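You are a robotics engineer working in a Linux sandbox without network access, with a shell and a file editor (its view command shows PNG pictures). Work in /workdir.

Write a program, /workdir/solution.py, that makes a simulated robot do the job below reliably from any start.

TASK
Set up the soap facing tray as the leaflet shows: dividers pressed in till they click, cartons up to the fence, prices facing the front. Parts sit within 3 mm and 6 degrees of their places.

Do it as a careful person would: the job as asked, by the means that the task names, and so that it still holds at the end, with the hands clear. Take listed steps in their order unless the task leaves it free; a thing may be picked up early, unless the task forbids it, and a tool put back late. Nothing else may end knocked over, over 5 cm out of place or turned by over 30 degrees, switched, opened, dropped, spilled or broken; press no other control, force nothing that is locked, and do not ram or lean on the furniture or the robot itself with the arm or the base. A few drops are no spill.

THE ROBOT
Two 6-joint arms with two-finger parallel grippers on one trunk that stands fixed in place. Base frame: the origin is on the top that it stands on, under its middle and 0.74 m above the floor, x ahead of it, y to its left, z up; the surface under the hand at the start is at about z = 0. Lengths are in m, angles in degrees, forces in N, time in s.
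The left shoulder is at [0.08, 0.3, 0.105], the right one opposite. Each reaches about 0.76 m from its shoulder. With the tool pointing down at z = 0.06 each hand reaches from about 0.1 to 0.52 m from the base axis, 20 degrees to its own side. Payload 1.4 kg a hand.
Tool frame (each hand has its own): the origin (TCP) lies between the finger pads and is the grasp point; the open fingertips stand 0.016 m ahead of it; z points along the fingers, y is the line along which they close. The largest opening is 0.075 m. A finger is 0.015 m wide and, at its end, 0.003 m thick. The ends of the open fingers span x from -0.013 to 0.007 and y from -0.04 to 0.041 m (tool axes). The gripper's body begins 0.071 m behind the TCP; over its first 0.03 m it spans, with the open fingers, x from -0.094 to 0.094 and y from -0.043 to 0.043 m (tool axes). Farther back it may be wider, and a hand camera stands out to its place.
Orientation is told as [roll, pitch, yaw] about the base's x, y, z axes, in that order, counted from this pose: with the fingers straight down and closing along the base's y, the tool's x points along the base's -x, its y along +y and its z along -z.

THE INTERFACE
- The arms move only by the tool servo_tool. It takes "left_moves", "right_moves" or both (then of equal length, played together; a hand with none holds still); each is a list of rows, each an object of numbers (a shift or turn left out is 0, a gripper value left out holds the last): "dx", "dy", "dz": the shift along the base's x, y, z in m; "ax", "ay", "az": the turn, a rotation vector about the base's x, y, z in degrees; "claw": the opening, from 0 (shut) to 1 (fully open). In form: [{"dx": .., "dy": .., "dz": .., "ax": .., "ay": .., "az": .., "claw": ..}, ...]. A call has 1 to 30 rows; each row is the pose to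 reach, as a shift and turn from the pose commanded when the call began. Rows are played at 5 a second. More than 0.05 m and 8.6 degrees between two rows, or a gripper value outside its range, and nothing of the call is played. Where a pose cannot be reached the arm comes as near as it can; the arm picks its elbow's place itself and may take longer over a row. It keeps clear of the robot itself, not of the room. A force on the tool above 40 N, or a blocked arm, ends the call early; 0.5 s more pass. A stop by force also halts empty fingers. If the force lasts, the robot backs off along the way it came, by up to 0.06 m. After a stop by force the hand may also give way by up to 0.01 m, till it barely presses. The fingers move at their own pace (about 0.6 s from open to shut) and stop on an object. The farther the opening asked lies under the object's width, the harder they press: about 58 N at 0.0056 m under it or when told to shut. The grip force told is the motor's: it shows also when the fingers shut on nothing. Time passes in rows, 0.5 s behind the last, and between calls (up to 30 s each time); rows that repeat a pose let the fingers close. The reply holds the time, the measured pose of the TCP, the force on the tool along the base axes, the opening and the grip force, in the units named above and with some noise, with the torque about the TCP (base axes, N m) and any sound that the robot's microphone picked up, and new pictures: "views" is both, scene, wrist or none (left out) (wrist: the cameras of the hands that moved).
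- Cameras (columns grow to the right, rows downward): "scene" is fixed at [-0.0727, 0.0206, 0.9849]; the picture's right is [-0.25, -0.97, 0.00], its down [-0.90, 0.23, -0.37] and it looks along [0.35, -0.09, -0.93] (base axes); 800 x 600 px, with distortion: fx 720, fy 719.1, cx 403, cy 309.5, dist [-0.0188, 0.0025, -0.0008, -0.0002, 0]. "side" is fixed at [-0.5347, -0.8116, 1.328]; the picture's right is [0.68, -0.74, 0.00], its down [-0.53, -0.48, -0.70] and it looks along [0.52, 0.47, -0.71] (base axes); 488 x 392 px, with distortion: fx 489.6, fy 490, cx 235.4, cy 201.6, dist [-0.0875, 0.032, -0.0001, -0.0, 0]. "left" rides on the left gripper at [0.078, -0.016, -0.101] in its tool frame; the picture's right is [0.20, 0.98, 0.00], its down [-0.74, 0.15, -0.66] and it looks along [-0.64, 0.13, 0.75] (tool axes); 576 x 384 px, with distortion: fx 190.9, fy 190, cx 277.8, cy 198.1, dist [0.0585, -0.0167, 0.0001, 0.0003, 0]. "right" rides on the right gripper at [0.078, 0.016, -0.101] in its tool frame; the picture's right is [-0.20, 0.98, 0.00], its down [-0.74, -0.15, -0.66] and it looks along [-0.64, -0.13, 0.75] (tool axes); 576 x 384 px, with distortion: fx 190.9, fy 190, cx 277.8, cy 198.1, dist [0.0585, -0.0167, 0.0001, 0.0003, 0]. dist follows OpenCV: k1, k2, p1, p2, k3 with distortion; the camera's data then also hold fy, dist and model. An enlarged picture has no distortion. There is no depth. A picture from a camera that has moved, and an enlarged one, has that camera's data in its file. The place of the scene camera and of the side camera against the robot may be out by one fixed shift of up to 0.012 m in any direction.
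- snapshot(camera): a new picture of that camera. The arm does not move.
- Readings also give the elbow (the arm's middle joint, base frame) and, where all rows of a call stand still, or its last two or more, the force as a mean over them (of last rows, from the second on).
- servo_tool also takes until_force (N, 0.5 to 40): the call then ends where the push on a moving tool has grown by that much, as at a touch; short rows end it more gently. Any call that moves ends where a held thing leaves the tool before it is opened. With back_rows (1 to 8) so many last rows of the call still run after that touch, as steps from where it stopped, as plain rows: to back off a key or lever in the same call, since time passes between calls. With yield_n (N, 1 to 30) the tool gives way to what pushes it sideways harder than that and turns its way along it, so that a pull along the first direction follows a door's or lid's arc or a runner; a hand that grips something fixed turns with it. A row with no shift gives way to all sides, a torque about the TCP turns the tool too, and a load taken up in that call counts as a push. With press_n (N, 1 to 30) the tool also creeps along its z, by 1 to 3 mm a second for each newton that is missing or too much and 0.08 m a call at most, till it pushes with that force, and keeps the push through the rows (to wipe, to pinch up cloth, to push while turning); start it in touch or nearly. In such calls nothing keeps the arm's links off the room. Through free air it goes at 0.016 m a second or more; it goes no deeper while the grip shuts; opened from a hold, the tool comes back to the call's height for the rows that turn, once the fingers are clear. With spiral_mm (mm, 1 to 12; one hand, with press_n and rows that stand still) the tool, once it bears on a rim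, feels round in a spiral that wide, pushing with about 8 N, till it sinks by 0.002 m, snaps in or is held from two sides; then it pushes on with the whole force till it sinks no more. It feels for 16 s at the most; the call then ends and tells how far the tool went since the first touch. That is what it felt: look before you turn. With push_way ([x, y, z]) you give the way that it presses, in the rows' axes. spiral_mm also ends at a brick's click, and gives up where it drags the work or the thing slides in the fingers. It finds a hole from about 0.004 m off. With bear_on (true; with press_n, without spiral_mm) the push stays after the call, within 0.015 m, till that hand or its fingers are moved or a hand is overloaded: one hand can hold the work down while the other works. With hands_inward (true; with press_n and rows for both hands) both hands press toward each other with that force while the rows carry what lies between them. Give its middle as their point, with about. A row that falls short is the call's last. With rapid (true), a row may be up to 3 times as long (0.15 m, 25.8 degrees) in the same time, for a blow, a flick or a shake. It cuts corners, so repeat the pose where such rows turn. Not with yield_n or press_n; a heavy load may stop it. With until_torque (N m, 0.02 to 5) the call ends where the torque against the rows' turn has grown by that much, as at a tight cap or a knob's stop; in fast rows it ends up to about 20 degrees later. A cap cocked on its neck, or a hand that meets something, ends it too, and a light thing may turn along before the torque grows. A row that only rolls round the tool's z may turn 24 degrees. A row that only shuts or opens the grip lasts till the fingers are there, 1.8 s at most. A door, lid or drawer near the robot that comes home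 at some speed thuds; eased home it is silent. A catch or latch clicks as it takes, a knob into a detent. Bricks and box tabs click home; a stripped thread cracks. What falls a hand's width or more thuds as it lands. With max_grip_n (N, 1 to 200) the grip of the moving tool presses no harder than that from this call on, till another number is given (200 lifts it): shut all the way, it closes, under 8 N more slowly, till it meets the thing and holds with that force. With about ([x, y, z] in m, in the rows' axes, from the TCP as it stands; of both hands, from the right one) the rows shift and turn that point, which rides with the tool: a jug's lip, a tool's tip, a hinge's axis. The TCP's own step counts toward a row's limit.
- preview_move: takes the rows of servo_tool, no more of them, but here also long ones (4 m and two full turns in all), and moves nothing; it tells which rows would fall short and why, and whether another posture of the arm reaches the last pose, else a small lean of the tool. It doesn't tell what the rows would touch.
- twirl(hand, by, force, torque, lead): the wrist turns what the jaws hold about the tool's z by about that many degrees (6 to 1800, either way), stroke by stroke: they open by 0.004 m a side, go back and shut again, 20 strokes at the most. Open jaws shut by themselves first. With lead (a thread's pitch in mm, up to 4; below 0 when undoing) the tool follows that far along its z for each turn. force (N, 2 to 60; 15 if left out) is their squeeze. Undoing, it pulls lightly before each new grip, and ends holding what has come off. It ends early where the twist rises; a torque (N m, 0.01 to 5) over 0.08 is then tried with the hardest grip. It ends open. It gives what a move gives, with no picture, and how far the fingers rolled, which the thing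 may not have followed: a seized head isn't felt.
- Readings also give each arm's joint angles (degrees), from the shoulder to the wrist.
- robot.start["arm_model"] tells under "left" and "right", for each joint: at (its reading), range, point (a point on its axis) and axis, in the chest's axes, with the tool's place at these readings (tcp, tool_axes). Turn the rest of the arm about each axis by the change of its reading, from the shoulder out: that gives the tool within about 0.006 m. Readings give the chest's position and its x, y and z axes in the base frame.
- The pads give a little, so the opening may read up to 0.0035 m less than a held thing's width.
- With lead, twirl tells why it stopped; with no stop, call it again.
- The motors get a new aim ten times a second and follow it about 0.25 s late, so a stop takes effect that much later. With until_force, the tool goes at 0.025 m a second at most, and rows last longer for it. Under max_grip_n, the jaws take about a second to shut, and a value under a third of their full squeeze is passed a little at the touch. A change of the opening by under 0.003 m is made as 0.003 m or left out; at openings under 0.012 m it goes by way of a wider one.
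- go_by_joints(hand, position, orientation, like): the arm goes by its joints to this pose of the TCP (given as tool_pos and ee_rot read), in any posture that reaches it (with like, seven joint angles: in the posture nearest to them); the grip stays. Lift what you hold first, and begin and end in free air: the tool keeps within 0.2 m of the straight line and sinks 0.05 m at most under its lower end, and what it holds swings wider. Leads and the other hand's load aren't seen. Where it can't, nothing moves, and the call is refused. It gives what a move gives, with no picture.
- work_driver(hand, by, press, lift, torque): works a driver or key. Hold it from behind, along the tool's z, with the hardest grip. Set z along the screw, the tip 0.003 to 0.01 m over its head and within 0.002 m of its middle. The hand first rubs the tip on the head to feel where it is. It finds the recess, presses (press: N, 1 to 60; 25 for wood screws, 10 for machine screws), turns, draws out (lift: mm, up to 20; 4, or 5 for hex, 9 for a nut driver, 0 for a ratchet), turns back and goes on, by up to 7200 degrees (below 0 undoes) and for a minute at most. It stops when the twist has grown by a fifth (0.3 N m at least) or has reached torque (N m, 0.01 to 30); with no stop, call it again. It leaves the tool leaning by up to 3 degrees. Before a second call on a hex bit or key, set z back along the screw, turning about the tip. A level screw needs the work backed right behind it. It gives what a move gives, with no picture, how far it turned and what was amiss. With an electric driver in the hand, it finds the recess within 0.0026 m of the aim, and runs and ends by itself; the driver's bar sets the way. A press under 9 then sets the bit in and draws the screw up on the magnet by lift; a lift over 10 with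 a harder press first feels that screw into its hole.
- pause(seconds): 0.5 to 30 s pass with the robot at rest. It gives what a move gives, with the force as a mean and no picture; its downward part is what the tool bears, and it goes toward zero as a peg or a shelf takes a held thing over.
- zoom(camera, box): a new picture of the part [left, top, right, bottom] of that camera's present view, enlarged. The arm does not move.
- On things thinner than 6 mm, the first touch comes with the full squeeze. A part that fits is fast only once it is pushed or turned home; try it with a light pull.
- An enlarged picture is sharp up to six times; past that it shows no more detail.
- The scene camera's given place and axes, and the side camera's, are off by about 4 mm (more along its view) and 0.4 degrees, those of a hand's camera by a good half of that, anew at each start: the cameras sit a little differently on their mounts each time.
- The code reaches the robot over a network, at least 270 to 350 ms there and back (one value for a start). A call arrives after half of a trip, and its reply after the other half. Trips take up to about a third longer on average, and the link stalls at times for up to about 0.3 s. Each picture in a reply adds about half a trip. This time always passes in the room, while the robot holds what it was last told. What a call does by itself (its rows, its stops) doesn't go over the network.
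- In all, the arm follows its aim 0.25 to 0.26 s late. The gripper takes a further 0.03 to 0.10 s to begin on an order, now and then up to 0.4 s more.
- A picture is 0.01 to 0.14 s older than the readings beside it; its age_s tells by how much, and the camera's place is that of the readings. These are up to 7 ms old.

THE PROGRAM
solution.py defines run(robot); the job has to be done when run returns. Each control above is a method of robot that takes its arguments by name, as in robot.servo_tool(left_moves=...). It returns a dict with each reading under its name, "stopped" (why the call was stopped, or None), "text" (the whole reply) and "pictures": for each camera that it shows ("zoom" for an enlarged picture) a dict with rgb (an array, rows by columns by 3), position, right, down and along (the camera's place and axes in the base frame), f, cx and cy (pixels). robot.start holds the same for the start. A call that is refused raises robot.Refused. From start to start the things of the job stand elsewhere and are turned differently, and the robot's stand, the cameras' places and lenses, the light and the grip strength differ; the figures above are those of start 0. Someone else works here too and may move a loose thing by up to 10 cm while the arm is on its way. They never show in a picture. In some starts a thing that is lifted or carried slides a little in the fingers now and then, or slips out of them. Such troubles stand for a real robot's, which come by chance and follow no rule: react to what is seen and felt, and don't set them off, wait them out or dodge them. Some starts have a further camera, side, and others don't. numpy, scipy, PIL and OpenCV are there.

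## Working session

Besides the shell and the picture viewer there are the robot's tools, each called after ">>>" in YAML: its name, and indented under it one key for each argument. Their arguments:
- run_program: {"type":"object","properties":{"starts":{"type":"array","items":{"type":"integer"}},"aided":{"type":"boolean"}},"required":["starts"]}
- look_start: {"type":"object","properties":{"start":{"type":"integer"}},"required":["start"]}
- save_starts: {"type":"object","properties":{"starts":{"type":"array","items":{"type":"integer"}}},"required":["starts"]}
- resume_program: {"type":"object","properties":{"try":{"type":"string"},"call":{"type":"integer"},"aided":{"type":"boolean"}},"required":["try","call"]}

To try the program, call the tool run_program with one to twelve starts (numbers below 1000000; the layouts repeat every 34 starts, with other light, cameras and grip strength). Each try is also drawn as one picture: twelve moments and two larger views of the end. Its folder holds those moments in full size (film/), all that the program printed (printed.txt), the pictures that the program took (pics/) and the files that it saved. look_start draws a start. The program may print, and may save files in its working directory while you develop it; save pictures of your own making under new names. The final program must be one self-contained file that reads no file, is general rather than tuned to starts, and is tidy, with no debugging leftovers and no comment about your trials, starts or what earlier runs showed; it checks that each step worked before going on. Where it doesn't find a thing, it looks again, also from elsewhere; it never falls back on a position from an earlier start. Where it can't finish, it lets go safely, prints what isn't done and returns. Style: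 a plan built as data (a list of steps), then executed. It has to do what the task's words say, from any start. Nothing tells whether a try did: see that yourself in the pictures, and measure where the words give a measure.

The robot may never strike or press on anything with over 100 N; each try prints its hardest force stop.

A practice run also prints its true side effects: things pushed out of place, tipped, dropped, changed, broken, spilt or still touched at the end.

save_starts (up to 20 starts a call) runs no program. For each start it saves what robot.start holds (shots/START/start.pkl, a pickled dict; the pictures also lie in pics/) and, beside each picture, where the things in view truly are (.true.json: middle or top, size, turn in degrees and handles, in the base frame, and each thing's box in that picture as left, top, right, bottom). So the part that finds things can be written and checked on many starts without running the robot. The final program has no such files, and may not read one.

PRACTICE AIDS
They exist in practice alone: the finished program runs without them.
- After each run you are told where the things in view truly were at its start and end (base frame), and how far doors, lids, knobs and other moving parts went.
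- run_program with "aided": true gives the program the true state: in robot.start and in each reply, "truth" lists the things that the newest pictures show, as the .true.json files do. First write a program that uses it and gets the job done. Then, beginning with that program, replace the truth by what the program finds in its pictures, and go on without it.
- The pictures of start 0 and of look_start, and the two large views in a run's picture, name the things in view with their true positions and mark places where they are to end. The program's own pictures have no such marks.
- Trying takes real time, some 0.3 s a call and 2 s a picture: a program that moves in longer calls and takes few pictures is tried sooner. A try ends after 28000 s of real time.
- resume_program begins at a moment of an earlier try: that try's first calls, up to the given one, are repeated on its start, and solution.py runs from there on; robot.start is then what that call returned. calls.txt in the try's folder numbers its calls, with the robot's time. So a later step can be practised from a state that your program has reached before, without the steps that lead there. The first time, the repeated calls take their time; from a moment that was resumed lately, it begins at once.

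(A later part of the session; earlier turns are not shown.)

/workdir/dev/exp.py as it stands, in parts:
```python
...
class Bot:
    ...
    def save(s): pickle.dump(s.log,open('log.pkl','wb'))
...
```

```bash
cd /workdir; sed -n 260,420p runs/037_start197/trace.txt | grep -vE "trim" | cut -c1-200 | head -90; ls runs/037_start197/looks | tr '\n' ' ' | cut -c1-900; cat src/k_rig.py
```

```text
[276]    leans? 0.43 [0.42 0.38 0.34 0.01 0.5  0.37] [ 0.4 -0.1  0.3  0.8 -2.1  1.2]
[276] look l OK tra:0.85/299 fen:0.90/64 sta:0.76/70 sle:0.43/351 hand [ 2.9 -0.6  1.4 -0.1 -0.6  0.1] part [ 0.9 -0.8 -0.  -0.  -0.   0.2] 
[278]    leans? 0.46 [0.45 0.37 0.36 0.03 0.38 0.41] [-1.2  1.3  2.6  1.3  0.4 -0.3]
[278] look l OK tra:0.85/315 div:0.91/33 fen:0.87/55 sta:0.75/59 sle:0.46/349 hand [ 0.2 -0.   0.5 -0.  -0.1  0.1] part [ 0.2  0.4 -0.  -0.  -0.  -0.1] 
[284] at grasp [ -2.3   0.3  -0.6 -13.7 -25.7 -16.4]
[285] closed 0.0 0.0049999999999999975
[285] TROUBLE the left fingers did not close on the sled
[292]    seated tray 0.82 0.2 [0. 0. 0.] 
[293]    inspect sled 0.48 0.26 [ 4.8  0.5 -3.6]  true [-227.    81.1   27. ] tilt 0 est-true [  0.  -29.7  -0.1]
[293]    seated sled 0.66 0.2 [ 0.  -0.  -3.8]  true [ 69.8 -20.6  37. ] tilt 0 est-true [ 0.1 -0.4 -0. ]
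[293] ===== ('sled', (0, -21, 37)) 3 484
[293] route 2.3 sled [0.461 0.196 0.027] [('left', [[-1.0, -0.0, -0.0], [0.0, 0.34, -0.94], [0.0, 0.05, 0.02]])] last  
[295]    leans? 0.55 [0.33 0.4  0.4  0.51 0.53 0.61] [ 5.3  0.3 -0.  -0.5 -0.4 -0. ]
[295] look l OK fen:0.97/79 sle:0.98/34 sle:0.55/173 hand [-0.5 -0.1  0.6 -0.   0.   0.1] part [ 0.8 -0.1 -0.  -0.1  0.   0.1]  true [-227.    81.1   27. ] tilt 0 est-true [  0.  -28.9  -0.2]
[297]    leans? 0.62 [0.59 0.57 0.65 0.56 0.62 0.69] [ 9.7  0.2  0.1 -0.2  0.1 -0.1]
[297] look l OK fen:0.88/86 sle:0.93/50 sle:0.62/173 hand [-0.3 -1.3 -0.7 -0.1  0.1 -0.1] part [ 0.6  0.4 -0.  -0.1  0.   0.2]  true [-227.    81.1   27. ] tilt 0 est-true [ -0.4 -28.3  -0.2]
[301] at grasp [-0.5 -0.   0.4 -0.5 -5.3 10.8]
[302] closed 0.0 0.042
[302] TROUBLE the left fingers did not close on the sled
[308]    seated tray 0.83 0.2 [ 0.  -0.   0.1] 
[309]    inspect sled 0.48 0.26 [-1.4 -0.1 -1.3]  true [-227.    81.1   27. ] tilt 0 est-true [ -0.2 -29.7  -0.2]
[309]    seated sled 0.76 0.2 [-0.1 -0.   3.9]  true [ 69.8 -20.6  37. ] tilt 0 est-true [ 0.1 -0.5 -0. ]
[309] ===== ('sled', (0, -21, 37)) 4 510
[309] route 2.8 sled [0.461 0.196 0.027] [('left', [[-1.0, -0.0, -0.0], [0.0, 0.17, -0.98], [0.0, -0.06, -0.01]])] last  
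[311]    leans? 0.44 [0.48 0.44 0.42 0.26 0.72 0.72] [18.5  0.   3.5  0.2 -3.9 -0.3]
[311] look l OK div:1.00/42 fen:0.94/92 sta:0.91/137 sle:1.00/19 sle:0.44/167 hand [ 0.6  1.  -0.  -0.  -0.   0.3] part [ 1.5 -0.3  0.  -0.  -0.   0.1]  true [-227.    81.1   27. ] tilt 0 est-true [  
[313]    leans? 0.46 [0.55 0.48 0.47 0.58 0.53 0.61] [ 8.8  0.5  3.5 -1.7 -6.1 -0.8]
[313] look l OK fen:1.00/20 sta:0.81/89 sle:0.00/0 sle:0.46/139 hand [-0.2  0.3  0.2 -0.   0.   0.1] part [ 0.3 -0.1  0.   0.  -0.  -0.1]  true [-227.    81.1   27. ] tilt 0 est-true [  0.2 -27.9  -0.
[315] at grasp [-1.  -0.5 -0.2 -0.8 -3.6 -3.6]
[316] closed 0.0 0.026000000000000002
[316] TROUBLE the left fingers did not close on the sled
[322]    seated tray 0.82 0.2 [ 0.   0.  -0.1] 
[323]    inspect sled 0.49 0.26 [-1.8  0.3 -4.1]  true [-227.    81.1   27. ] tilt 0 est-true [ -0.1 -29.7  -0.2]
[323]    seated sled 0.67 0.2 [ 0.   0.  -4.6]  true [ 69.8 -20.6  37. ] tilt 0 est-true [ 0.1 -0.4 -0. ]
[323] ===== ('sled', (0, -21, 37)) 5 532
[323] route 3.1 sled [0.461 0.196 0.027] [('left', [[0.0, 1.0, 0.0], [0.5, 0.0, -0.87], [-0.0, 0.05, 0.02]])] last  
[326]    leans? 0.46 [0.45 0.4  0.34 0.03 0.48 0.46] [ 0.4 -0.   0.1  0.3 -1.2  0.9]
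[326] look l OK tra:0.85/386 div:0.79/115 fen:0.89/61 sta:0.67/133 sle:0.46/337 hand [ 3.2  0.4  1.7 -0.  -0.6  0.3] part [-2.  -0.5 -0.   0.  -0.   0.1] 
[328]    leans? 0.46 [0.45 0.46 0.42 0.44 0.42 0.2 ] [-0.9  1.   1.6  1.1  1.4 -1.3]
[328] look l OK tra:0.83/339 div:0.91/79 fen:0.92/49 sta:0.62/64 sle:0.46/320 hand [ 0.6  0.3  0.6  0.  -0.1  0.1] part [-1.7 -0.1 -0.   0.   0.  -0.2] 
[332] at grasp [ -0.7   0.5  -0.4 -19.3  -8.  -17.7]
[333] closed 0.0 0.0049999999999999975
[333] TROUBLE the left fingers did not close on the sled
[340]    seated tray 0.83 0.2 [-0.  -0.   0.3] 
[341]    inspect sled 0.48 0.26 [3.7 0.6 5.8]  true [-227.    81.2   27. ] tilt 0 est-true [ -0.1 -29.7  -0.2]
[341]    seated sled 0.77 0.2 [-0.   0.   4.3]  true [ 69.8 -20.6  37. ] tilt 0 est-true [ 0.1 -0.4 -0. ]
[341] ===== ('sled', (0, -21, 37)) 6 562
[341] route 3.1 sled [0.461 0.196 0.027] [('left', [[-0.0, -1.0, -0.0], [0.0, 0.0, -1.0], [0.0, 0.05, 0.02]])] [ 0.175 -0.03   0.027]  
[343]    leans? 0.48 [0.17 0.11 0.43 0.44 0.46 0.5 ] [ 2.8 -2.  -4.6  7.5  1.8  0.7]
[343] look l OK fen:0.96/27 rac:0.85/584 sle:0.48/249 hand [-0.3 -1.5  0.4 -0.3  0.1 -0. ] part [-0.   0.5 -0.1 -0.   0.  -0.1]  true [-227.    81.2   27. ] tilt 0 est-true [ -0.6 -29.7  -0.3]
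[345]    leans? 0.48 [0.34 0.18 0.49 0.47 0.46 0.17] [ 4.4  0.3  1.8 -2.5  0.1  0.1]
[345] look l OK fen:0.76/14 rac:0.79/550 sle:0.48/276 hand [-0.  -0.5  0.4 -0.2 -0.   0. ] part [ 0.4  0.1 -0.  -0.   0.  -0.1]  true [-227.    81.2   27. ] tilt 0 est-true [ -0.8 -29.3  -0.3]
[348] at grasp [-1.1 -0.3 -0.2  1.2  3.4 -4.1]
[349] closed 0.0 0.0049999999999999975
[349] TROUBLE the left fingers did not close on the sled
[355]    seated tray 0.82 0.2 [ 0.  -0.  -0.4] 
[356]    inspect sled 0.48 0.26 [-0.3 -0.5  2.2]  true [-227.    81.1   27. ] tilt 0 est-true [ -0.2 -29.7  -0.3]
[356]    seated sled 0.69 0.2 [ 0.1 -0.1 -4.5]  true [ 69.8 -20.6  37. ] tilt 0 est-true [ 0.1 -0.4 -0. ]
[356] ===== ('sled', (0, -21, 37)) 7 588
[356] route 3.5 sled [0.461 0.196 0.027] [('left', [[-1.0, -0.0, -0.0], [0.0, 0.34, -0.94], [0.0, 0.05, 0.02]])] last  
[358]    leans? 0.53 [0.33 0.39 0.36 0.51 0.54 0.61] [ 6.  -0.  -0.   0.2 -0.5  0. ]
[358] look l OK fen:0.96/68 sle:0.89/32 sle:0.53/178 hand [-0.6 -0.2  0.5 -0.1  0.1 -0. ] part [ 1.  -0.5  0.   0.1 -0.  -0.1]  true [-227.    81.1   27. ] tilt 0 est-true [  0.2 -28.7  -0.3]
[360]    leans? 0.66 [0.55 0.66 0.39 0.57 0.59 0.67] [ 7.5  0.2 -0.6  0.1 -0.5 -0.2]
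[360] look l OK fen:0.84/92 sle:0.97/55 sle:0.66/170 hand [-0.3 -1.2 -1.2  0.   0.1 -0.1] part [ 0.2  0.4 -0.  -0.   0.   0.1]  true [-227.    81.1   27. ] tilt 0 est-true [ -0.2 -28.5  -0.3]
[364] at grasp [-0.4  0.5 -0.2  3.  -2.1  9.8]
[365] closed 0.0 0.042
[365] TROUBLE the left fingers did not close on the sled
[371]    seated tray 0.83 0.2 [-0.   0.   0.4] 
[372]    inspect sled 0.49 0.26 [-1.2 -0.  -1.8]  true [-227.    81.2   27. ] tilt 0 est-true [ -0.2 -29.6  -0.3]
[372]    seated sled 0.76 0.2 [-0.1  0.   4.5]  true [ 69.8 -20.6  37. ] tilt 0 est-true [ 0.1 -0.4 -0. ]
[372] ===== ('sled', (0, -21, 37)) 8 616
[372] route 3.7 sled [0.461 0.196 0.027] [('left', [[0.0, 1.0, 0.0], [0.77, 0.0, -0.64], [-0.0, 0.05, 0.02]])] last  
[375]    leans? 0.44 [0.44 0.35 0.32 0.38 0.53 0.41] [ 1.4 -1.4  0.3  2.3 -5.4  6.9]
[375] look l OK tra:0.77/419 div:0.68/118 fen:0.82/68 sta:0.70/130 sle:0.44/151 hand [ 3.2  1.1  1.  -0.  -0.5  0.3] part [-2.1 -0.5  0.  -0.1 -0.   0.1] 
[377]    leans? 0.41 [0.41 0.41 0.15 0.41 0.36 0.41] [ 0.1 -0.2 -0.2 -0.5  0.8 -1.3]
[377] look l OK tra:0.81/326 div:0.88/78 fen:1.00/17 sta:0.91/74 sle:0.41/268 hand [ 0.5 -0.1  0.1  0.   0.   0.1] part [ 0.4 -0.3  0.  -0.   0.  -0.3] 
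[380] at grasp [-0.2 -0.6 -0.1 13.2 12.5 12.9]
[381] closed 0.0 0.0049999999999999975
[381] TROUBLE the left fingers did not close on the sled
[388]    seated tray 0.82 0.2 [ 0.  -0.  -0.2] 
[389]    inspect sled 0.47 0.26 [1.7 0.8 6.7]  true [-227.    81.1   27. ] tilt 0 est-true [ -0.3 -29.6  -0.3]
[389]    seated sled 0.78 0.2 [-0.   0.1 -1.1]  true [ 69.8 -20.6  37. ] tilt 0 est-true [ 0.  -0.5 -0. ]
[389] ===== ('sled', (0, -21, 37)) 9 645
[389] route 3.8 sled [0.461 0.197 0.027] [('left', [[-1.0, -0.0, -0.0], [0.0, 0.5, -0.87], [0.0, -0.06, -0.01]])] last  
[391]    leans? 0.43 [0.42 0.38 0.32 0.52 0.5  0.73] [15.   0.4  2.  -0.7 -5.7 -0.4]
[391] look l OK fen:0.99/72 sta:0.80/118 sle:0.91/45 sle:0.43/152 hand [-0.4 -0.  -0.2 -0.2  0.1  0.1] part [ 0.6 -0.9  0.  -0.  -0.  -0.1]  true [-227.    81.1   27. ] tilt 0 est-true [  0.6 -29.   -
[393]    leans? 0.39 [0.57 0.36 0.28 0.4  0.4  0.46] [14.7 -2.2  0.2  5.5 -1.5 -0.3]
[393] look l FAILED fen:1.00/58 sta:0.93/94 sle:0.96/25 sle:0.39/126 hand [-0.5 -0.  -0.  -0.1  0.1  0. ] part [ 0.3 -0.  -0.   0.  -0.  -0.1]  true [-227.    81.1   27. ] tilt 0 est-true [  0.6 -28.7
[394]    leans? 0.51 [0.68 0.31 0.34 0.83 0.6  0.66] [17.6  0.4 -0.5 -0.2  1.1  0.7]
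[394] look l OK tra:0.97/166 rac:0.58/439 div:0.94/65 fen:0.99/59 sle:0.51/87 hand [ 0.4  0.8 -0.1 -0.1 -0.1 -0.1] part [ 9.1  0.6  1.8 -0.1 -0.4 -0.6]  true [-227.    81.1   27. ] tilt 0 est-true [ -
0020.jpg 0022.jpg 0024.jpg 0028.jpg 0030.jpg 0032.jpg 0038.jpg 0040.jpg 0051.jpg 0054.jpg 0059.jpg 0069.jpg 0072.jpg 0074.jpg 0088.jpg 0090.jpg 0099.jpg 0102.jpg 0107.jpg 0122.jpg 0124.jpg 0131.jpg 0134.jpg 0138.jpg 0156.jpg 0158.jpg 0165.jpg 0168.jpg 0187.jpg 0189.jpg 0190.jpg 0202.jpg 0204.jpg 0217.jpg 0219.jpg 0230.jpg 0233.jpg 0236.jpg 0259.jpg 0261.jpg 0276.jpg 0278.jpg 0295.jpg 0297.jpg 0311.jpg 0313.jpg 0326.jpg 0328.jpg 0343.jpg 0345.jpg 0358.jpg 0360.jpg 0375.jpg 0377.jpg 0391.jpg 0393.jpg 0394.jpg 0406.jpg 0408.jpg 0421.jpg 0422.jpg 0424.jpg 0431.jpg 0434.jpg 0437.jpg 0456.jpg 0458.jpg 0467.jpg 0469.jpg 0475.jpg 0484.jpg 0486.jpg 0494.jpg 0497.jpg 0502.jpg 0516.jpg 0519.jpg 0540.jpg 0542.jpg 0550.jpg 0553.jpg 0573.jpg 0575.jpg 0583.jpg 0586.jpg 0590.jpg 0600.jpg 0603.jpg 0606.jpg 0626.jpg 0629.jpg 0634.jpg 0652.jpg 0654.jpg 0668.jpg 0670.jpg 0678.jpg 0681.jpg 0684.jpg 0689.jpg 

# ---------------------------------------------------------------- seeing and getting about

class Rig:
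    """The two arms and the cameras, with what they know of the table."""

    GRIP_DOUBT = np.array([1.1 * MM, 0.4 * MM, 0.9 * MM, 0.4 * DEG, 0.9 * DEG, 0.4 * DEG])
    SLIP_DOUBT = np.array([4 * MM, 0.3 * MM, 4 * MM, 0.3 * DEG, 6 * DEG, 0.3 * DEG])

    def __init__(self, robot):
        self.robot, self.world, self.clutter, self.clicked = robot, World(), Clutter(), False
        self.visits = Counter()
        self.arms = [Arm(self.call, robot.start, side) for side in ("left", "right")]
        self.scene = Camera(self.call, "scene", robot.start["pictures"]["scene"], lambda view: self.eye.pose)
        self.eye = Thing("eye", self.scene.whole.given, FIXTURES[0].shape)

    def call(self, name, **arguments):
        try:
            reply = getattr(self.robot, name)(**arguments)
        except self.robot.Refused as refusal:
            raise Trouble(f"{name} was refused: {refusal}") from refusal
        logcall(name, arguments, reply)  #DBG
        self.clicked |= any(sound in reply["text"].partition("heard:")[2] for sound in ("snap", "click"))
        for arm in self.arms:
            arm.read(reply)
        return reply

    @property
    def tray(self):
        return self.world.named("tray")[0]

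    def other(self, arm):
        return self.arms[arm is self.arms[0]]

    def bodies(self):
        """The robot's own parts as things. Loads are brought to where their hands are."""
        for arm in self.arms:
            if arm.load:
                arm.load.pose = arm.pose @ arm.grip
        return [thing for arm in self.arms for thing in arm.body()]

    # -- moving

    def mover(self, arm, opening=None):
        self.bodies()
        things = [t for t in self.world.things if t is not arm.load] + self.other(arm).body()
        return Mover(arm, things, max(arm.opening, opening or 0), arm.load, arm.grip)

    def swing(self, arm, q, opening=None):
        if np.abs(q - arm.q).max() > 1.5 * DEG or opening is not None:
            arm.follow(np.linspace(arm.q, q, 12), opening=opening)

    def rise(self, arm):
        """Takes the hand up to where it can travel; out of a tight place, by stages."""
        for _ in range(4):
            mover = self.mover(arm)
            q = mover.raised(arm.q, spare=3.5 * MM)
            if q is not None:
                break
            self.swing(arm, mover.way_out(arm.q))
        else:
            raise Trouble(f"the {arm.side} hand finds no way up")
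        self.swing(arm, q)
        if not arm.in_step:
            arm.jump(q)

    def back_off(self, arm):
        """Takes a hand straight out of a tight place: upwards or, if it is empty, along its fingers."""
        mover, options = self.mover(arm), []
        for way in [Z] + [-arm.pose[:3, 2]] * (arm.load is None):
            poses = np.array([moved(arm.pose, way * d) for d in np.arange(0, 0.091, 0.01)])
            q, margin = arm.joints(poses)
            room = mover.room(q[:1 + np.cumprod(margin[1:] > -DEG).sum()])
            last = min([*np.flatnonzero(room > 0.008), len(room) - 1])
            options.append((room[:last + 1].min() + min(room[last], 0.008) + 0.001 * way[2], last, poses[last]))
        _, last, pose = max(options, key=lambda option: option[0])
        if last:
            arm.line(pose, free=False)

    def travel(self, arm, q, opening=None):
        """Goes up and across to a high posture."""
        self.rise(arm)
        for posture in self.mover(arm, opening).way(arm.q, q):
            self.swing(arm, posture, opening)

    def come_over(self, arm, T, opening=None):
        """Travels to high above a pose."""
        q, margin = arm.joints(T)
        q = self.mover(arm, opening).raised(q, spare=3.5 * MM) if margin > 0 else None
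        if q is None:
            raise Trouble(f"the {arm.side} hand cannot come over its goal")
        self.travel(arm, q, opening)

    def come_down(self, arm, T):
        q, margin = arm.joints(T)
        if margin < -DEG or not self.mover(arm).is_clear(arm.q, q, spare=4 * MM):
            raise Trouble(f"the {arm.side} hand has no free way down")
        self.swing(arm, q)

    def rest_posture(self, arm):
        """Out of the scene camera's way; but a load stays over the table."""
        foot, swing = arm.chain.points[0] * (1, 1, 0), (30 if arm.load else 105) * DEG * arm.sign
        return arm.chain.solve(shift(*foot) @ turn(Z, swing) @ frame(rot(-30 * DEG * Y) @ TOOL_DOWN, (0.25, 0, 0.25)))

    def park(self, arm):
        if not arm.parked:
            self.travel(arm, self.rest_posture(arm))
            arm.parked = True

    # -- the hand cameras

    def look(self, arm, target=None, doubt=None, zoom=2.2, enough=0.4):
        """Learns from a hand picture where the hand and its load are; and the target, if its place has a doubt.

        Tells whether the picture shows enough of the edges of the load and the target."""
        save_case(self, arm, target, doubt, zoom)  #DBG
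        cover, grip = arm.offset.expect(arm.q), arm.grip
        self.bodies()
        held, targets = [arm.load] * bool(arm.load), [target] * bool(target)
        spots = corners_of(held + targets)
        near = np.linalg.norm(spots - arm.pose[:3, 3], axis=1)
        spots = spots[near < near.min() + 0.11]
        view = arm.camera.close_up(np.vstack([spots + d for d in (-0.008, 0.008)]), zoom, anew=True)
        arm.grip = arm.first_grip
        hand = self.bodies()[2 * self.arms.index(arm)]
        things = self.world.things + [hand] + self.other(arm).body()
        marks = [t for t in self.world.things if t not in (*held, target, self.other(arm).load) and t.name != "leaflet"
                 and view.inside(view.project(t.corners)[0]).mean() > (0.1 if t.name == "tray" else 0.3)]
        marks = sorted(marks, key=lambda t: (t.name != "tray", norm(t.place - hand.place)))[:4]
        freedoms = [flat_freedom([t], t.doubt, t.doubt / norm(t.shape.hi[:2]), 0.3 * MM) for t in marks if t.name != "tray"]
        freedoms += [Freedom(targets, shift(*target.place), doubt)] if doubt is not None else []
        freedoms += [Freedom(held, hand.pose, self.SLIP_DOUBT if arm.unsure else self.GRIP_DOUBT)] if held else []
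        freedoms += [Freedom([view, hand] + held, shift(*hand.place), cover)]
        fit = Fit([view], things, marks + targets + held, freedoms, tries=10, hops=25 * (np.trace(cover[:3, :3]) > 0.01 ** 2))
        shares = [self.check_rest(t, view, [other for other in things if other is not t], fit.share(t)) for t in targets]
        shares += [self.check_grip(t, view, things, hand, grip, fit.share(t)) for t in held]
        loglook(self, arm, view, things, fit, min(shares) > enough)  #DBG
        if min(shares) <= enough:
            fit.undo()
            arm.grip = grip
            return False
        for t in marks:
            t.pose = fit.before.get(t, t.pose)
        if doubt is not None:
            target.doubt = min(target.doubt, 0.8 * MM)
        arm.offset.learn(hand.pose, fit.doubt(freedoms[-1]))
        if held:
            arm.grip = inv(hand.pose) @ arm.load.pose
        return True

    def check_rest(self, part, view, around, share):
        """Lets a part that lies on the table lean on something if that fits clearly better.

        Gives the share of its edges that show."""
        if part.astray:
            return best_fit(view, around, part, ASTRAY_DOUBT)
        if share < 0.8 and part.kind in HOLDS and part.corners[:, 2].min() < 3 * MM:
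            leans = [Thing(part.name, moved(part.pose, np.r_[3 * MM * Z, rot(Z * way * DEG) @ X * 15 * DEG])) for way in range(0, 360, 60)]
            shares = []
            for lean in leans:
                for _ in range(2):
                    fit = Fit([view], around + [lean], [lean], [Freedom([lean], shift(*lean.place), ASTRAY_DOUBT)], 6)
                shares.append(fit.share(lean))
            best = leans[np.argmax(shares)].pose
            trace('   leans?', round(share, 2), np.round(shares, 2), np.round(gap(part.pose, best) * (1e3, 1e3, 1e3, 57, 57, 57), 1))  #DBG
            if max(shares) > max(share + 0.15, 0.7) and norm(gap(part.pose, best)[3:5]) > 6 * DEG:
                part.pose, part.astray = best, True
                return max(shares)
        return share

    def check_grip(self, load, view, things, hand, grip, share):
        """Lets a load lie otherwise between the pads if that fits clearly better.

        Gives the share of its edges that show."""
        fitted, pinch = load.pose, hand.pose @ shift(*PADS.mean(0))
        swung = [pinch @ turn(Y, angle * DEG) @ inv(pinch) @ fitted for angle in (-15, 15, -30, 30) if share <= 0.5]
        options = []
        for k, pose in enumerate([hand.pose @ grip] + swung):
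            load.pose = pose
            for _ in range(1 + bool(k)):
                fit = Fit([view], things, [load], [Freedom([load], hand.pose, self.SLIP_DOUBT)], tries=12)
            held = clearances(apply(hand.pose, PADS), [load], 0.01).min() < 2.5 * MM
            options.append((fit.share(load) * held - 0.04 * bool(k), k, load.pose))
        best, _, pose = max(options)
        trace('   slip?', round(share, 2), np.round([o[0] for o in options], 2), np.round(gap(UPRIGHT, inv(fitted) @ pose) * (1e3, 1e3, 1e3, 57, 57, 57), 1))  #DBG
        slid = best > max(share + 0.15, 0.55)
        trace('SLID') if slid else 0  #DBG
        load.pose = pose if slid else fitted
        return best if slid else share

    def must_see(self, arm, target=None, doubt=None):
        """Looks, and once more with a wider view and wider doubts if it has to.

        A hand that keeps failing may have lost its bearings."""
        seen = self.look(arm, target, doubt) or self.look(arm, target, None if doubt is None else 10 * doubt, zoom=1.4)
        arm.blanks = 0 if seen else arm.blanks + 1
        if arm.blanks >= 2:
            arm.offset.cover = np.diag(Offset.SPREAD ** 2)
        if not seen:
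            self.world.suspects.add(target)
            names = " and the ".join(t.name for t in (arm.load, target) if t)
            raise Trouble(f"the {arm.side} camera does not show the {names} as expected")

    def fit_mount(self, arm, views):
        """Finds how the camera sits on the hand, from the outline of the open fingers."""
        fingers = Thing("fingers", shift(0, 0, 1), Shape([s for side in SIDES for s in finger_solids(side, arm.opening, 0)]))
        for view in views:
            view.pose = fingers.pose @ arm.given_mount
        fit = Fit(views, [fingers], [fingers], [Freedom(views, views[0].pose, [2 * MM] * 3 + [0.25 * DEG] * 3)], tries=10)
        trace('mount', arm.side, round(fit.share(fingers), 2), np.round(gap(arm.given_mount, inv(fingers.pose) @ views[0].pose) * 1000, 1))  #DBG
        if fit.share(fingers) > 0.3:
            arm.mount = inv(fingers.pose) @ views[0].pose

    # -- the scene camera

    def level(self):
        """Finds the scene camera's height and tilt from the sizes that known things have in its pictures."""
        views = [view for _, _, view in self.scene.kept]
        things = [t for t in self.world.things if t.name != "leaflet"]
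        freedoms = [flat_freedom([t], 0.004, 0.01) for t in things]
        tilt = Freedom(views + [self.eye], shift(*self.tray.place), (0, 0, 0.012, 0.5 * DEG, 0.5 * DEG, 0))
        for _ in range(2):
            Fit(views, self.world.things + self.bodies(), things, freedoms + [tilt], pitch=8, reach=5)
            trace('level', np.round(tilt.change * 1000, 1))  #DBG
            freedoms = [flat_freedom([t], 0.004, 0.01) for t in things]
            tilt = Freedom(views + [self.eye], shift(*self.tray.place), (0, 0, 0.006, 0.3 * DEG, 0.3 * DEG, 0))

    def survey(self):
        """With the arms out of the way: checks the things' places, and searches for those that have none."""
        view, bodies = self.scene.shot(), self.bodies()
        self.world.review(self.scene, view, bodies, [arm.load for arm in self.arms])
        if not self.world.is_complete():
            survey = self.world.search(self.scene, view, bodies)
            self.world.note_backdrop(survey)
            self.clutter = Clutter(survey)

    def sight_along(self, arm):
        """Finds where along its length the fence is held. The hand's camera looks along it and cannot tell that."""
        fence, around = arm.load, [t for t in self.world.things if t is not arm.load] + self.bodies()
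        view = self.scene.close_up(corners_of([fence, self.tray]), anew=True)
        across = Freedom([fence], fence.pose, (0, MM, 0.5 * MM, 0, 0.3 * DEG, 0.5 * DEG))
        fit = Fit([view], around + [fence], [fence, self.tray], [across, Freedom([view], shift(*self.tray.place), (MM, MM, 0, 0, 0, 0.2 * DEG))], 10)
        thought = fence.pose
        if align_ends(view, around, fence):
            arm.grip, arm.first_grip = (grip @ inv(thought) @ fence.pose for grip in (arm.grip, arm.first_grip))
        trace('along', round(fit.share(fence), 2), round(fit.share(self.tray), 2), np.round((inv(thought) @ fence.pose)[:3, 3] * 1000, 1))  #DBG
        fit.undo()

    def lookout(self, arm, place, lean, roll):
        """The posture with the hand high over a place, or as near to it as it can come."""
        out = (place - arm.chain.points[0]) * (1, 1, 0)
        place = place - unit(out) * max(0, norm(out) - 0.4)
        turned = turn(Z, heading(out)) @ turn(Y, -lean * DEG) @ turn(Z, roll * DEG) @ frame(TOOL_DOWN)
        return arm.joints(shift(*place) @ turned)[0]

    def search_below(self, arm):
        known = list(self.world.things)
        self.world.search(arm.camera, arm.camera.shot().from_above(), self.bodies())
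        for thing in set(self.world.things) - set(known):
            thing.doubt = 5 * MM

    def look_for(self, name, count=1):
        """Goes from lookout to lookout until so many things of this name have been found; to each twice at the most.

        It begins near the thing's last place. The scene camera looks first: it now sees what the parked arm hid."""
        last = next((t.place for t in self.world.forgotten[::-1] if t.name == name), np.array([0.15, 0, 0]))
        while len(self.world.named(name)) < count:
            posts = [(arm, self.lookout(arm, np.array([x, y * arm.sign, 0.2]), 18, roll * arm.sign)) for (x, y, roll), arm in product(LOOKOUTS, self.arms)]
            sights = [apply(arm.offset.pose(q) @ arm.mount, 0.3 * Z) for arm, q in posts]
            k = int(np.argmin([self.visits[name, k] + 0.5 * norm(sight - last) for k, sight in enumerate(sights)]))
            if self.visits[name, k] >= 2:
                raise Trouble(f"the {name} is nowhere in sight")
            self.visits[name, k] += 1
            arm, q = posts[k]
            self.park(self.other(arm))
            self.travel(arm, q, None if arm.load else Arm.FULL)
            self.world.search(self.scene, self.scene.shot(), self.bodies())
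            if len(self.world.named(name)) < count:
                self.search_below(arm)

    def begin(self):
        """Clears the view, finds the things, and lets each hand camera find its bearings on the tray."""
        for arm in self.arms:
            arm.jump(arm.chain.solve(moved(arm.pose, (-0.04, 0, 0.09, 0, -25 * DEG, 0))))
            self.fit_mount(arm, [arm.camera.close_up(apply(arm.pose, FINGERTIPS), anew=True)])
            self.swing(arm, self.rest_posture(arm))
            arm.parked = True
        self.survey()
        self.look_for("tray")
        self.level()
        for arm in self.arms:
            self.park(self.other(arm))
            for ahead, aside, height, lean, roll in BEARINGS:
                self.travel(arm, self.lookout(arm, self.tray.place + (ahead, aside * arm.sign, height), lean, roll), Arm.FULL)
                self.look(arm, self.tray, zoom=1.3, enough=0.7)


# Where a hand goes to search the table (x, y, roll), and to see the tray (its offsets from the tray, lean, roll).
LOOKOUTS = [(0.35, 0.4, 0), (0.33, 0.15, 0), (0.33, 0.3, 90), (0.33, 0.3, -90), (0.22, 0.1, -100), (0.24, 0.42, 100)]
BEARINGS = [(-0.06, 0.03, 0.2, 25, 0), (-0.05, 0.07, 0.16, 20, 40), (-0.03, 0, 0.15, 25, -35)]
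PADS = np.array([[x, 0, z] for x, z in ((-5, 15), (5, 15), (0, 8), (-10, 0), (5, 0))]) * MM
FINGERTIPS = np.array([[x, y, z] for x, z in ((6, 18), (-50, -32), (8, -32)) for y in (-52, 52)]) * MM
```

```bash
cd /workdir; python -c "
from PIL import Image
ims=[Image.open(f'runs/037_start197/looks/{n}.jpg') for n in ('0187','0189','0190','0202')]
w=max(i.width for i in ims); h=max(i.height for i in ims)
o=Image.new('RGB',(2*w,2*h))
for k,i in enumerate(ims): o.paste(i,((k%2)*w,(k//2)*h))
o.thumbnail((1400,1000)); o.save('/tmp/v.png'); print(o.size)
"; sed -n 420,470p runs/037_start197/trace.txt | grep -v trim | cut -c1-200 | head -20
```

```text
(1152, 768)
[446] dropped 0 [-0.6  0.5  2.4 -8.7  1.6 -0.5] [-0.6  1.1  2.4]
[447] slid [  0.1  -0.7   3.3   0.7 -11.2  -1. ] [  0.1  -0.7   3.3   0.7 -11.2  -1. ]
[449] RESULT sled False [ 0.  -0.7  0.   0.   0.   0. ]
[454]    seated tray 0.8 0.2 [ 0. -0.  0.] 
[454]    seated sled 0.89 0.2 [ 1.1 -0.6 -0.8]  true [  0.7 -20.   37. ] tilt 0 est-true [-0.1 -0.6  0. ]
[454]    seated sled 0.77 0.2 [-0.   0.1 -0.6]  true [ 69.8 -20.6  37. ] tilt 0 est-true [ 0.  -0.5 -0. ]
[454] lean [ 0.1 -0.  -0.  -0.  -0.5 -0. ] 0.5
[454] ===== ('sled', (-70, -21, 37)) 1 757
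[454] route 3.1 sled [0.64  0.386 0.027] [('left', [[1.0, 0.0, 0.0], [0.0, -0.5, -0.87], [0.0, 0.06, 0.02]])] [ 0.145 -0.045  0.027]  
[456] look l OK sle:0.87/189 hand [ 0.2 -0.3 -0.3 -0.1  0.  -0. ] part [-0.9 -0.1 -0.   0.1 -0.   0.1]  true [-421.2  224.3   27. ] tilt 0 est-true [-1.9 -1.3 -0. ]
[458] look l OK sle:0.94/172 hand [ 0.2 -1.5 -1.  -0.2  0.1 -0.1] part [-0.2  0.4  0.1  0.1  0.1  0.1]  true [-421.2  224.3   27. ] tilt 0 est-true [-2.3 -1.5  0.1]
[461] at grasp [  0.3   0.1  -0.3   0.3 -11.1   4.9]
[462] closed 0.0408 0.042
[467]    slip? 0.97 [0.95] [-0.   0.2  0.2 -0.1 -0.1 -0. ]
[467] look l OK sle:0.97/127 hand [0. 0. 0. 0. 0. 0.] grip [ 0.5  0.1 -0.4  0.3  0.4 -0.2]  true [  25.8 -249.2  128. ] tilt 2 est-true [-1.7 -2.7  3.2]
[469]    slip? 0.88 [0.86] [ 0.   0.3  0.4 -0.3  0.   0. ]
[469] look l OK sle:0.88/130 hand [0. 0. 0. 0. 0. 0.] grip [ 0.6  0.3 -0.3  0.4  0.2 -0.2]  true [  24.9 -252.3   54. ] tilt 1 est-true [-1.6 -2.5  2.6]
[475] look l OK sle:0.97/177 hand [-0.2 -0.5 -1.4  0.2 -0.4 -0.3] part [ 0.7  0.4  0.1 -0.   0.3  0.1]  true [  31.  -254.1   27. ] tilt 0 est-true [-1.9 -3.   0.1]
[480]    seated tray 0.83 0.2 [-0.   0.   0.2] 
[480]    seated sled 0.89 0.2 [0.  0.  2.2]  true [  0.7 -20.   37. ] tilt 0 est-true [-0.1 -0.6  0. ]
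```

View /tmp/v.png

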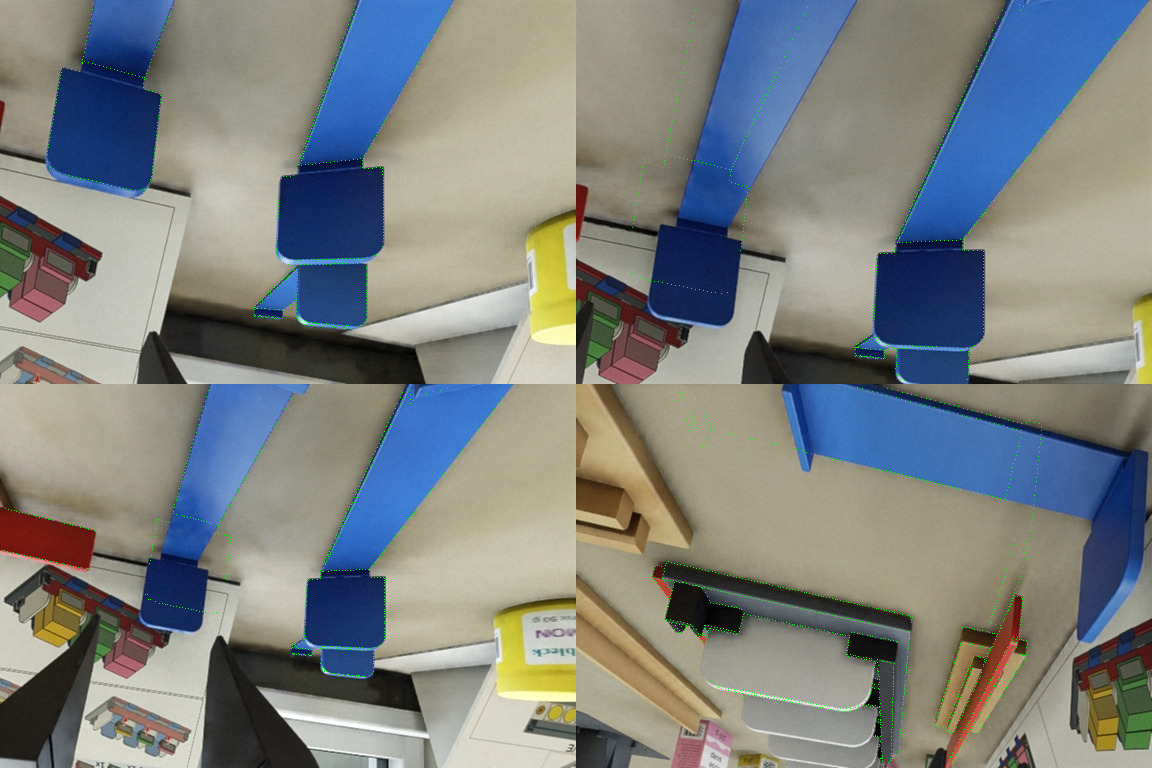

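```bash
cd /workdir; grep -nE "^\[(35[0-9]|3[6-9][0-9]|40[0-9])\]" runs/037_start199/trace.txt | grep -v trim | cut -c1-230 | head -70; python -c "
from PIL import Image
ims=[Image.open(f'runs/037_start199/looks/{n}.jpg') for n in ('0362','0364')]
w=max(i.width for i in ims); h=max(i.height for i in ims)
o=Image.new('RGB',(2*w,h))
for k,i in enumerate(ims): o.paste(i,((k%2)*w,(k//2)*h))
o.save('/tmp/v.png'); print(o.size)
"; sed -n 1,115p src/b_models.py | grep -n -A12 "def sled_shape\|def tray_shape\|^SHAPES\|def leaflet_shape\|^SHEETS"
```

```text
349:[351] down [-0.5  0.1 -1.4 -2.  -0.1  0.5] [-3.6  2.6  1.7]
350:[354] RESULT fence False [0. 0. 0. 0. 0. 0.]
351:[359]    seated tray 0.8 0.2 [ 0.  -0.  -0.2] 
352:[359]    end -1 0.87 -0.9 1724
353:[359]    end 1 0.93 -0.3 1679
354:[359]    seated fence 0.93 0.2 [0.  0.4 0.7]  true [  0.2 -50.2  28. ] tilt 0 est-true [-0.6  0.8 -0.5]
355:[359]    seated sled 0.69 0.2 [-0.1  0.  -3.8]  true [  0.3 -22.1  37. ] tilt 0 est-true [0.1 0.6 0. ]
356:[359]    seated sled 0.52 0.2 [-0.   0.  -1.7]  true [-69.9 -22.8  37. ] tilt 0 est-true [-0.3  0.6  0. ]
357:[359]    seated sled 0.67 0.2 [-0.1 -0.  -2.5]  true [ 70.5 -22.3  37. ] tilt 0 est-true [-0.3  0.7  0. ]
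358:[359] ===== ('pink ticket', (-70, -49.4, 40)) 1 627
359:[359] route 3.0 pink ticket [0.296 0.098 0.005] [('right', [[1.0, 0.0, 0.0], [0.0, 0.94, -0.34], [0.0, -0.01, 0.01]]), ('left', [[0.0, 1.0, 0.0], [0.34, 0.0, -0.94], [-0.0, 0.0, 0.02]])] last  
360:[362] look r OK tra:0.67/442 sle:0.81/104 div:0.79/27 fen:0.75/260 tic:1.00/242 hand [-0.3 -1.5 -1.   0.  -0.1 -0.2] part [ 0.4 -0.1 -0.3  0.   0.  -0. ]  true [-106.1  -90.3    5. ] tilt 90 est-true [-0.2  1.1 -0.1]
361:[364] look r OK tra:0.70/347 sle:0.65/91 div:0.76/16 rai:0.42/312 tic:0.90/223 hand [-1.4  1.3 -0.8 -0.1 -0.1  0.3] part [ 0.4 -0.1 -0.2  0.  -0.  -0.1]  true [-106.1  -90.3    5. ] tilt 90 est-true [-0.1  1.5 -0.2]
365:[367] at grasp [0.5 0.9 1.1 4.3 4.8 5. ]
366:[368] closed 0.0473 0.048
367:[372]    slip? 0.84 [0.85] [-0.  -0.1  0.1  0.4 -0.   0. ]
368:[372] look r OK tra:0.70/696 sle:0.51/192 div:0.87/43 div:0.97/85 tic:0.84/167 hand [ 0.1  2.9 -1.1  0.2  0.4  0.3] grip [ 0.5 -0.1  0.8  0.   0.6  0.2]  true [ 84.4   1.7 138. ] tilt 57 est-true [-0.8 -0.4 -0.8]
369:[375] look l OK tra:0.73/169 sle:0.86/93 sle:0.92/24 div:0.90/50 tic:0.74/32 hand [-1.6  0.4  1.1  0.1 -0.2 -0.3] part [ 0.5 -0.2  0.6  0.3  0.3 -0.1]  true [ 84.4   1.7 138. ] tilt 57 est-true [-0.1  0.  -0.3]
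372:[378] look l OK sle:0.78/109 div:1.00/35 div:0.89/45 sta:0.93/70 tic:0.59/45 hand [-1.1 -0.9  0.1  0.1  0.  -0.1] part [ 0.9  0.1  0.   0.1 -0.2 -0.4]  true [ 85.4   1.6 138. ] tilt 57 est-true [-0.7  0.9 -0.2]
377:[383] closed 0.0095 0.010400000000000001
378:[386]    slip? 0.56 [0.5] [ 1.  -0.  -1.6  0.1  1.3 -0.2]
379:[386] look l OK sle:0.87/85 div:0.81/33 div:0.97/35 sta:0.92/66 tic:0.56/77 hand [ 0.5  0.7  0.6  0.1 -0.1  0.1] grip [ 0.4  0.7  0.  -0.   0.1  0.1]  true [ 84.4   1.7 137. ] tilt 57 est-true [-0.2  1.3 -0.3]
380:[389]    slip? 0.53 [0.62] [ 0.5  0.2 -0.1 -0.  -1.2  0.1]
381:[389] look l OK sle:0.14/168 div:0.88/127 div:0.92/75 sle:0.95/97 tra:0.69/671 tic:0.53/82 hand [-0.9 -0.1  0.2  0.1 -0.2 -0.2] grip [ 1.1  0.4 -0.1 -0.  -1.   0. ]  true [-69.9 -48.9 120. ] tilt 1 est-true [-0.2  1.4 -0.3]
382:[391] descent (0, 0.0223) [-0.9  0.3  0.5  0.7  1.4  0.8] [0.1 0.4 1.5]
383:[392]    slip? 0.58 [0.61] [-0.3 -0.1 -0.2 -0.2 -1.2  0.1]
384:[392] look l OK sle:0.09/188 div:0.83/162 div:0.87/83 fen:0.77/57 tra:0.67/609 tic:0.58/90 hand [ 0.1  2.2 -0.2  0.1 -0.1  0.1] grip [ 0.6  0.4  0.2 -0.3  0.5  0.1]  true [-72.  -50.8  63. ] tilt 1 est-true [ 0.3  1.3 -0.4]
388:[395]    slip? 0.55 [0.55] [ 0.2  0.1 -0.1  0.2 -0.6  0.1]
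389:[395] look l OK sle:0.16/184 div:0.82/165 div:0.80/86 sle:0.92/75 tra:0.65/614 tic:0.55/89 hand [-1.2 -0.2 -0.3 -0.1  0.  -0.2] grip [ 1.   0.3  0.3 -0.  -0.6  0.1]  true [-68.1 -52.1  61. ] tilt 2 est-true [-0.1  1.7 -0.2]
396:[400] dropped 0 [-1.   0.4 10.   8.1  3.6 -5.7] [-2.6  2.5  1.3]
400:[404] down [-0.8 -0.4 -0.5  6.3  4.6  4.3] [-1.7  2.7  1.7]
401:[405] slid [ 0.5 -0.7  0.1 -2.4  8.4  3.1] [ 0.5 -0.7  0.1 -2.4  8.4  3.1]
402:[407] RESULT pink ticket False [0.5 0.  0.  0.  0.  0. ]
(1152, 384)
34:def tray_shape():
35-    solids = [box(-124.6, 124.6, -61.7, 67.1, 0, 10, "plate"), box(-122.9, 122.9, -67.2, -61.7, 2.2, 9.6, "red"),
36-              box(-111.85, 111.85, 51.05, 60.3, 10, 24.1, "black")]
37-    solids += [box(x + s * 13.9, x + s * 20.65, -43.4, 51.05, 10, 14.05, "black") for x in LANES.values() for s in SIDES]
38-    for x in SOCKETS:
39-        solids += [prism(cheek(x, s, 24.1), 1, *span, "black") for s in SIDES for span in ((32.75, 51.05), (-43.9, -27.4))]
40-        solids.append(box(x - 6.4, x + 6.4, -46.4, -44.2, 10, 22.05, "black"))
41-    for s in SIDES:
42-        solids += [prism(cheek(FENCE_Y, t, 31.9), 0, s * 112.45, s * 120.55, "black") for t in SIDES]
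43-        end_wall = [(s * x, z) for x, z in ((120.55, 10), (120.55, 29.4), (122, 31.9), (124.6, 31.9), (124.6, 10))]
44-        solids.append(prism(end_wall, 1, FENCE_Y - 6.4, FENCE_Y + 6.4, "black"))
45-        solids.append(box(s * 112.45, s * 120.55, FENCE_Y - 2.4, FENCE_Y + 2.4, 10, 15, "black"))
46-    return Shape(solids)
--
65:def leaflet_shape():
66-    """The leaning sheet on its foot, with the coloured blocks of its lowest drawings."""
67-    def patch(x0, x1, h0, h1, paint, proud):
68-        return prism([(h * 0.44 + d, h * 0.9) for h in (h0, h1) for d in (-proud, 2)], 0, x0, x1, paint)
69-
70-    solids = [prism([(0, 0), (130, 266), (210, 0)], 0, -218, 218, "unknown"), patch(47, 166, 56, 73, "black", 0.5)]
71-    for k, paint in enumerate(("red", "green", "yellow")):
72-        solids.append(patch(62 + 33 * k, 84 + 33 * k, 22, 52, paint, 0.5))
73-        solids.append(patch(-142 + 30 * k, -120 + 30 * k, 50 - 8 * k, 72 - 8 * k, paint, 0.5))
74-    return Shape(solids)
75-
76-
77-RACK_SLOTS = (-60, -20, 20, 60)
78:SHEETS = [Shape([prism([(0, 0), (130, 266), (131, 266), (1, 0)], 0, -218, 218, paint)]) for paint in ("white", "sheet", "plate")]
79:SHAPES = {
80-    "tray": tray_shape(), "leaflet": leaflet_shape(),
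81-    "rack": Shape([box(-80, 80, -55, 55, 0, 10, "wood")]
82-                  + [box(x + s * 3, x + s * 9.5, -43, 43, 10, 24, "wood") for x in RACK_SLOTS for s in SIDES]),
83-    "stand": Shape([box(-70, 70, -20, 20, 0, 10, "wood")] + [box(-58, 58, s * 3.1, s * 9.8, 10, 18, "wood") for s in SIDES]),
84-    "rail": Shape([box(-114.6, 114.6, -19.9, 19.9, 0, 10, "wood"), box(-110, 110, -2.2, 2.2, 10, 29.6, "wood")]),
85-    "divider": Shape([prism(rounded(45.7, -23, 23, 14), 0, -2, 2, "white")]),
86-    "fence": Shape([prism(rounded(120, -12.1, 12.1, 3), 1, -2, 2, "red")]),
87-    "sled": Shape([box(-13, 13, -56.9, 57.3, -27, -24.3, "blue"), box(-13, 13, -56.9, -54.3, -24.3, -16.5, "blue"),
88-                   box(-13, 13, 52.4, 57.3, -24.3, -18.8, "blue"), prism(rounded(20.7, -18.8, 26.8, 7), 1, 52.4, 57.3, "blue")]),
89-    **{f"{paint} ticket": ticket_shape(paint) for paint in LANES},
90-    **{f"{paint} carton": carton_shape(paint) for paint in LANES}}
91-
```

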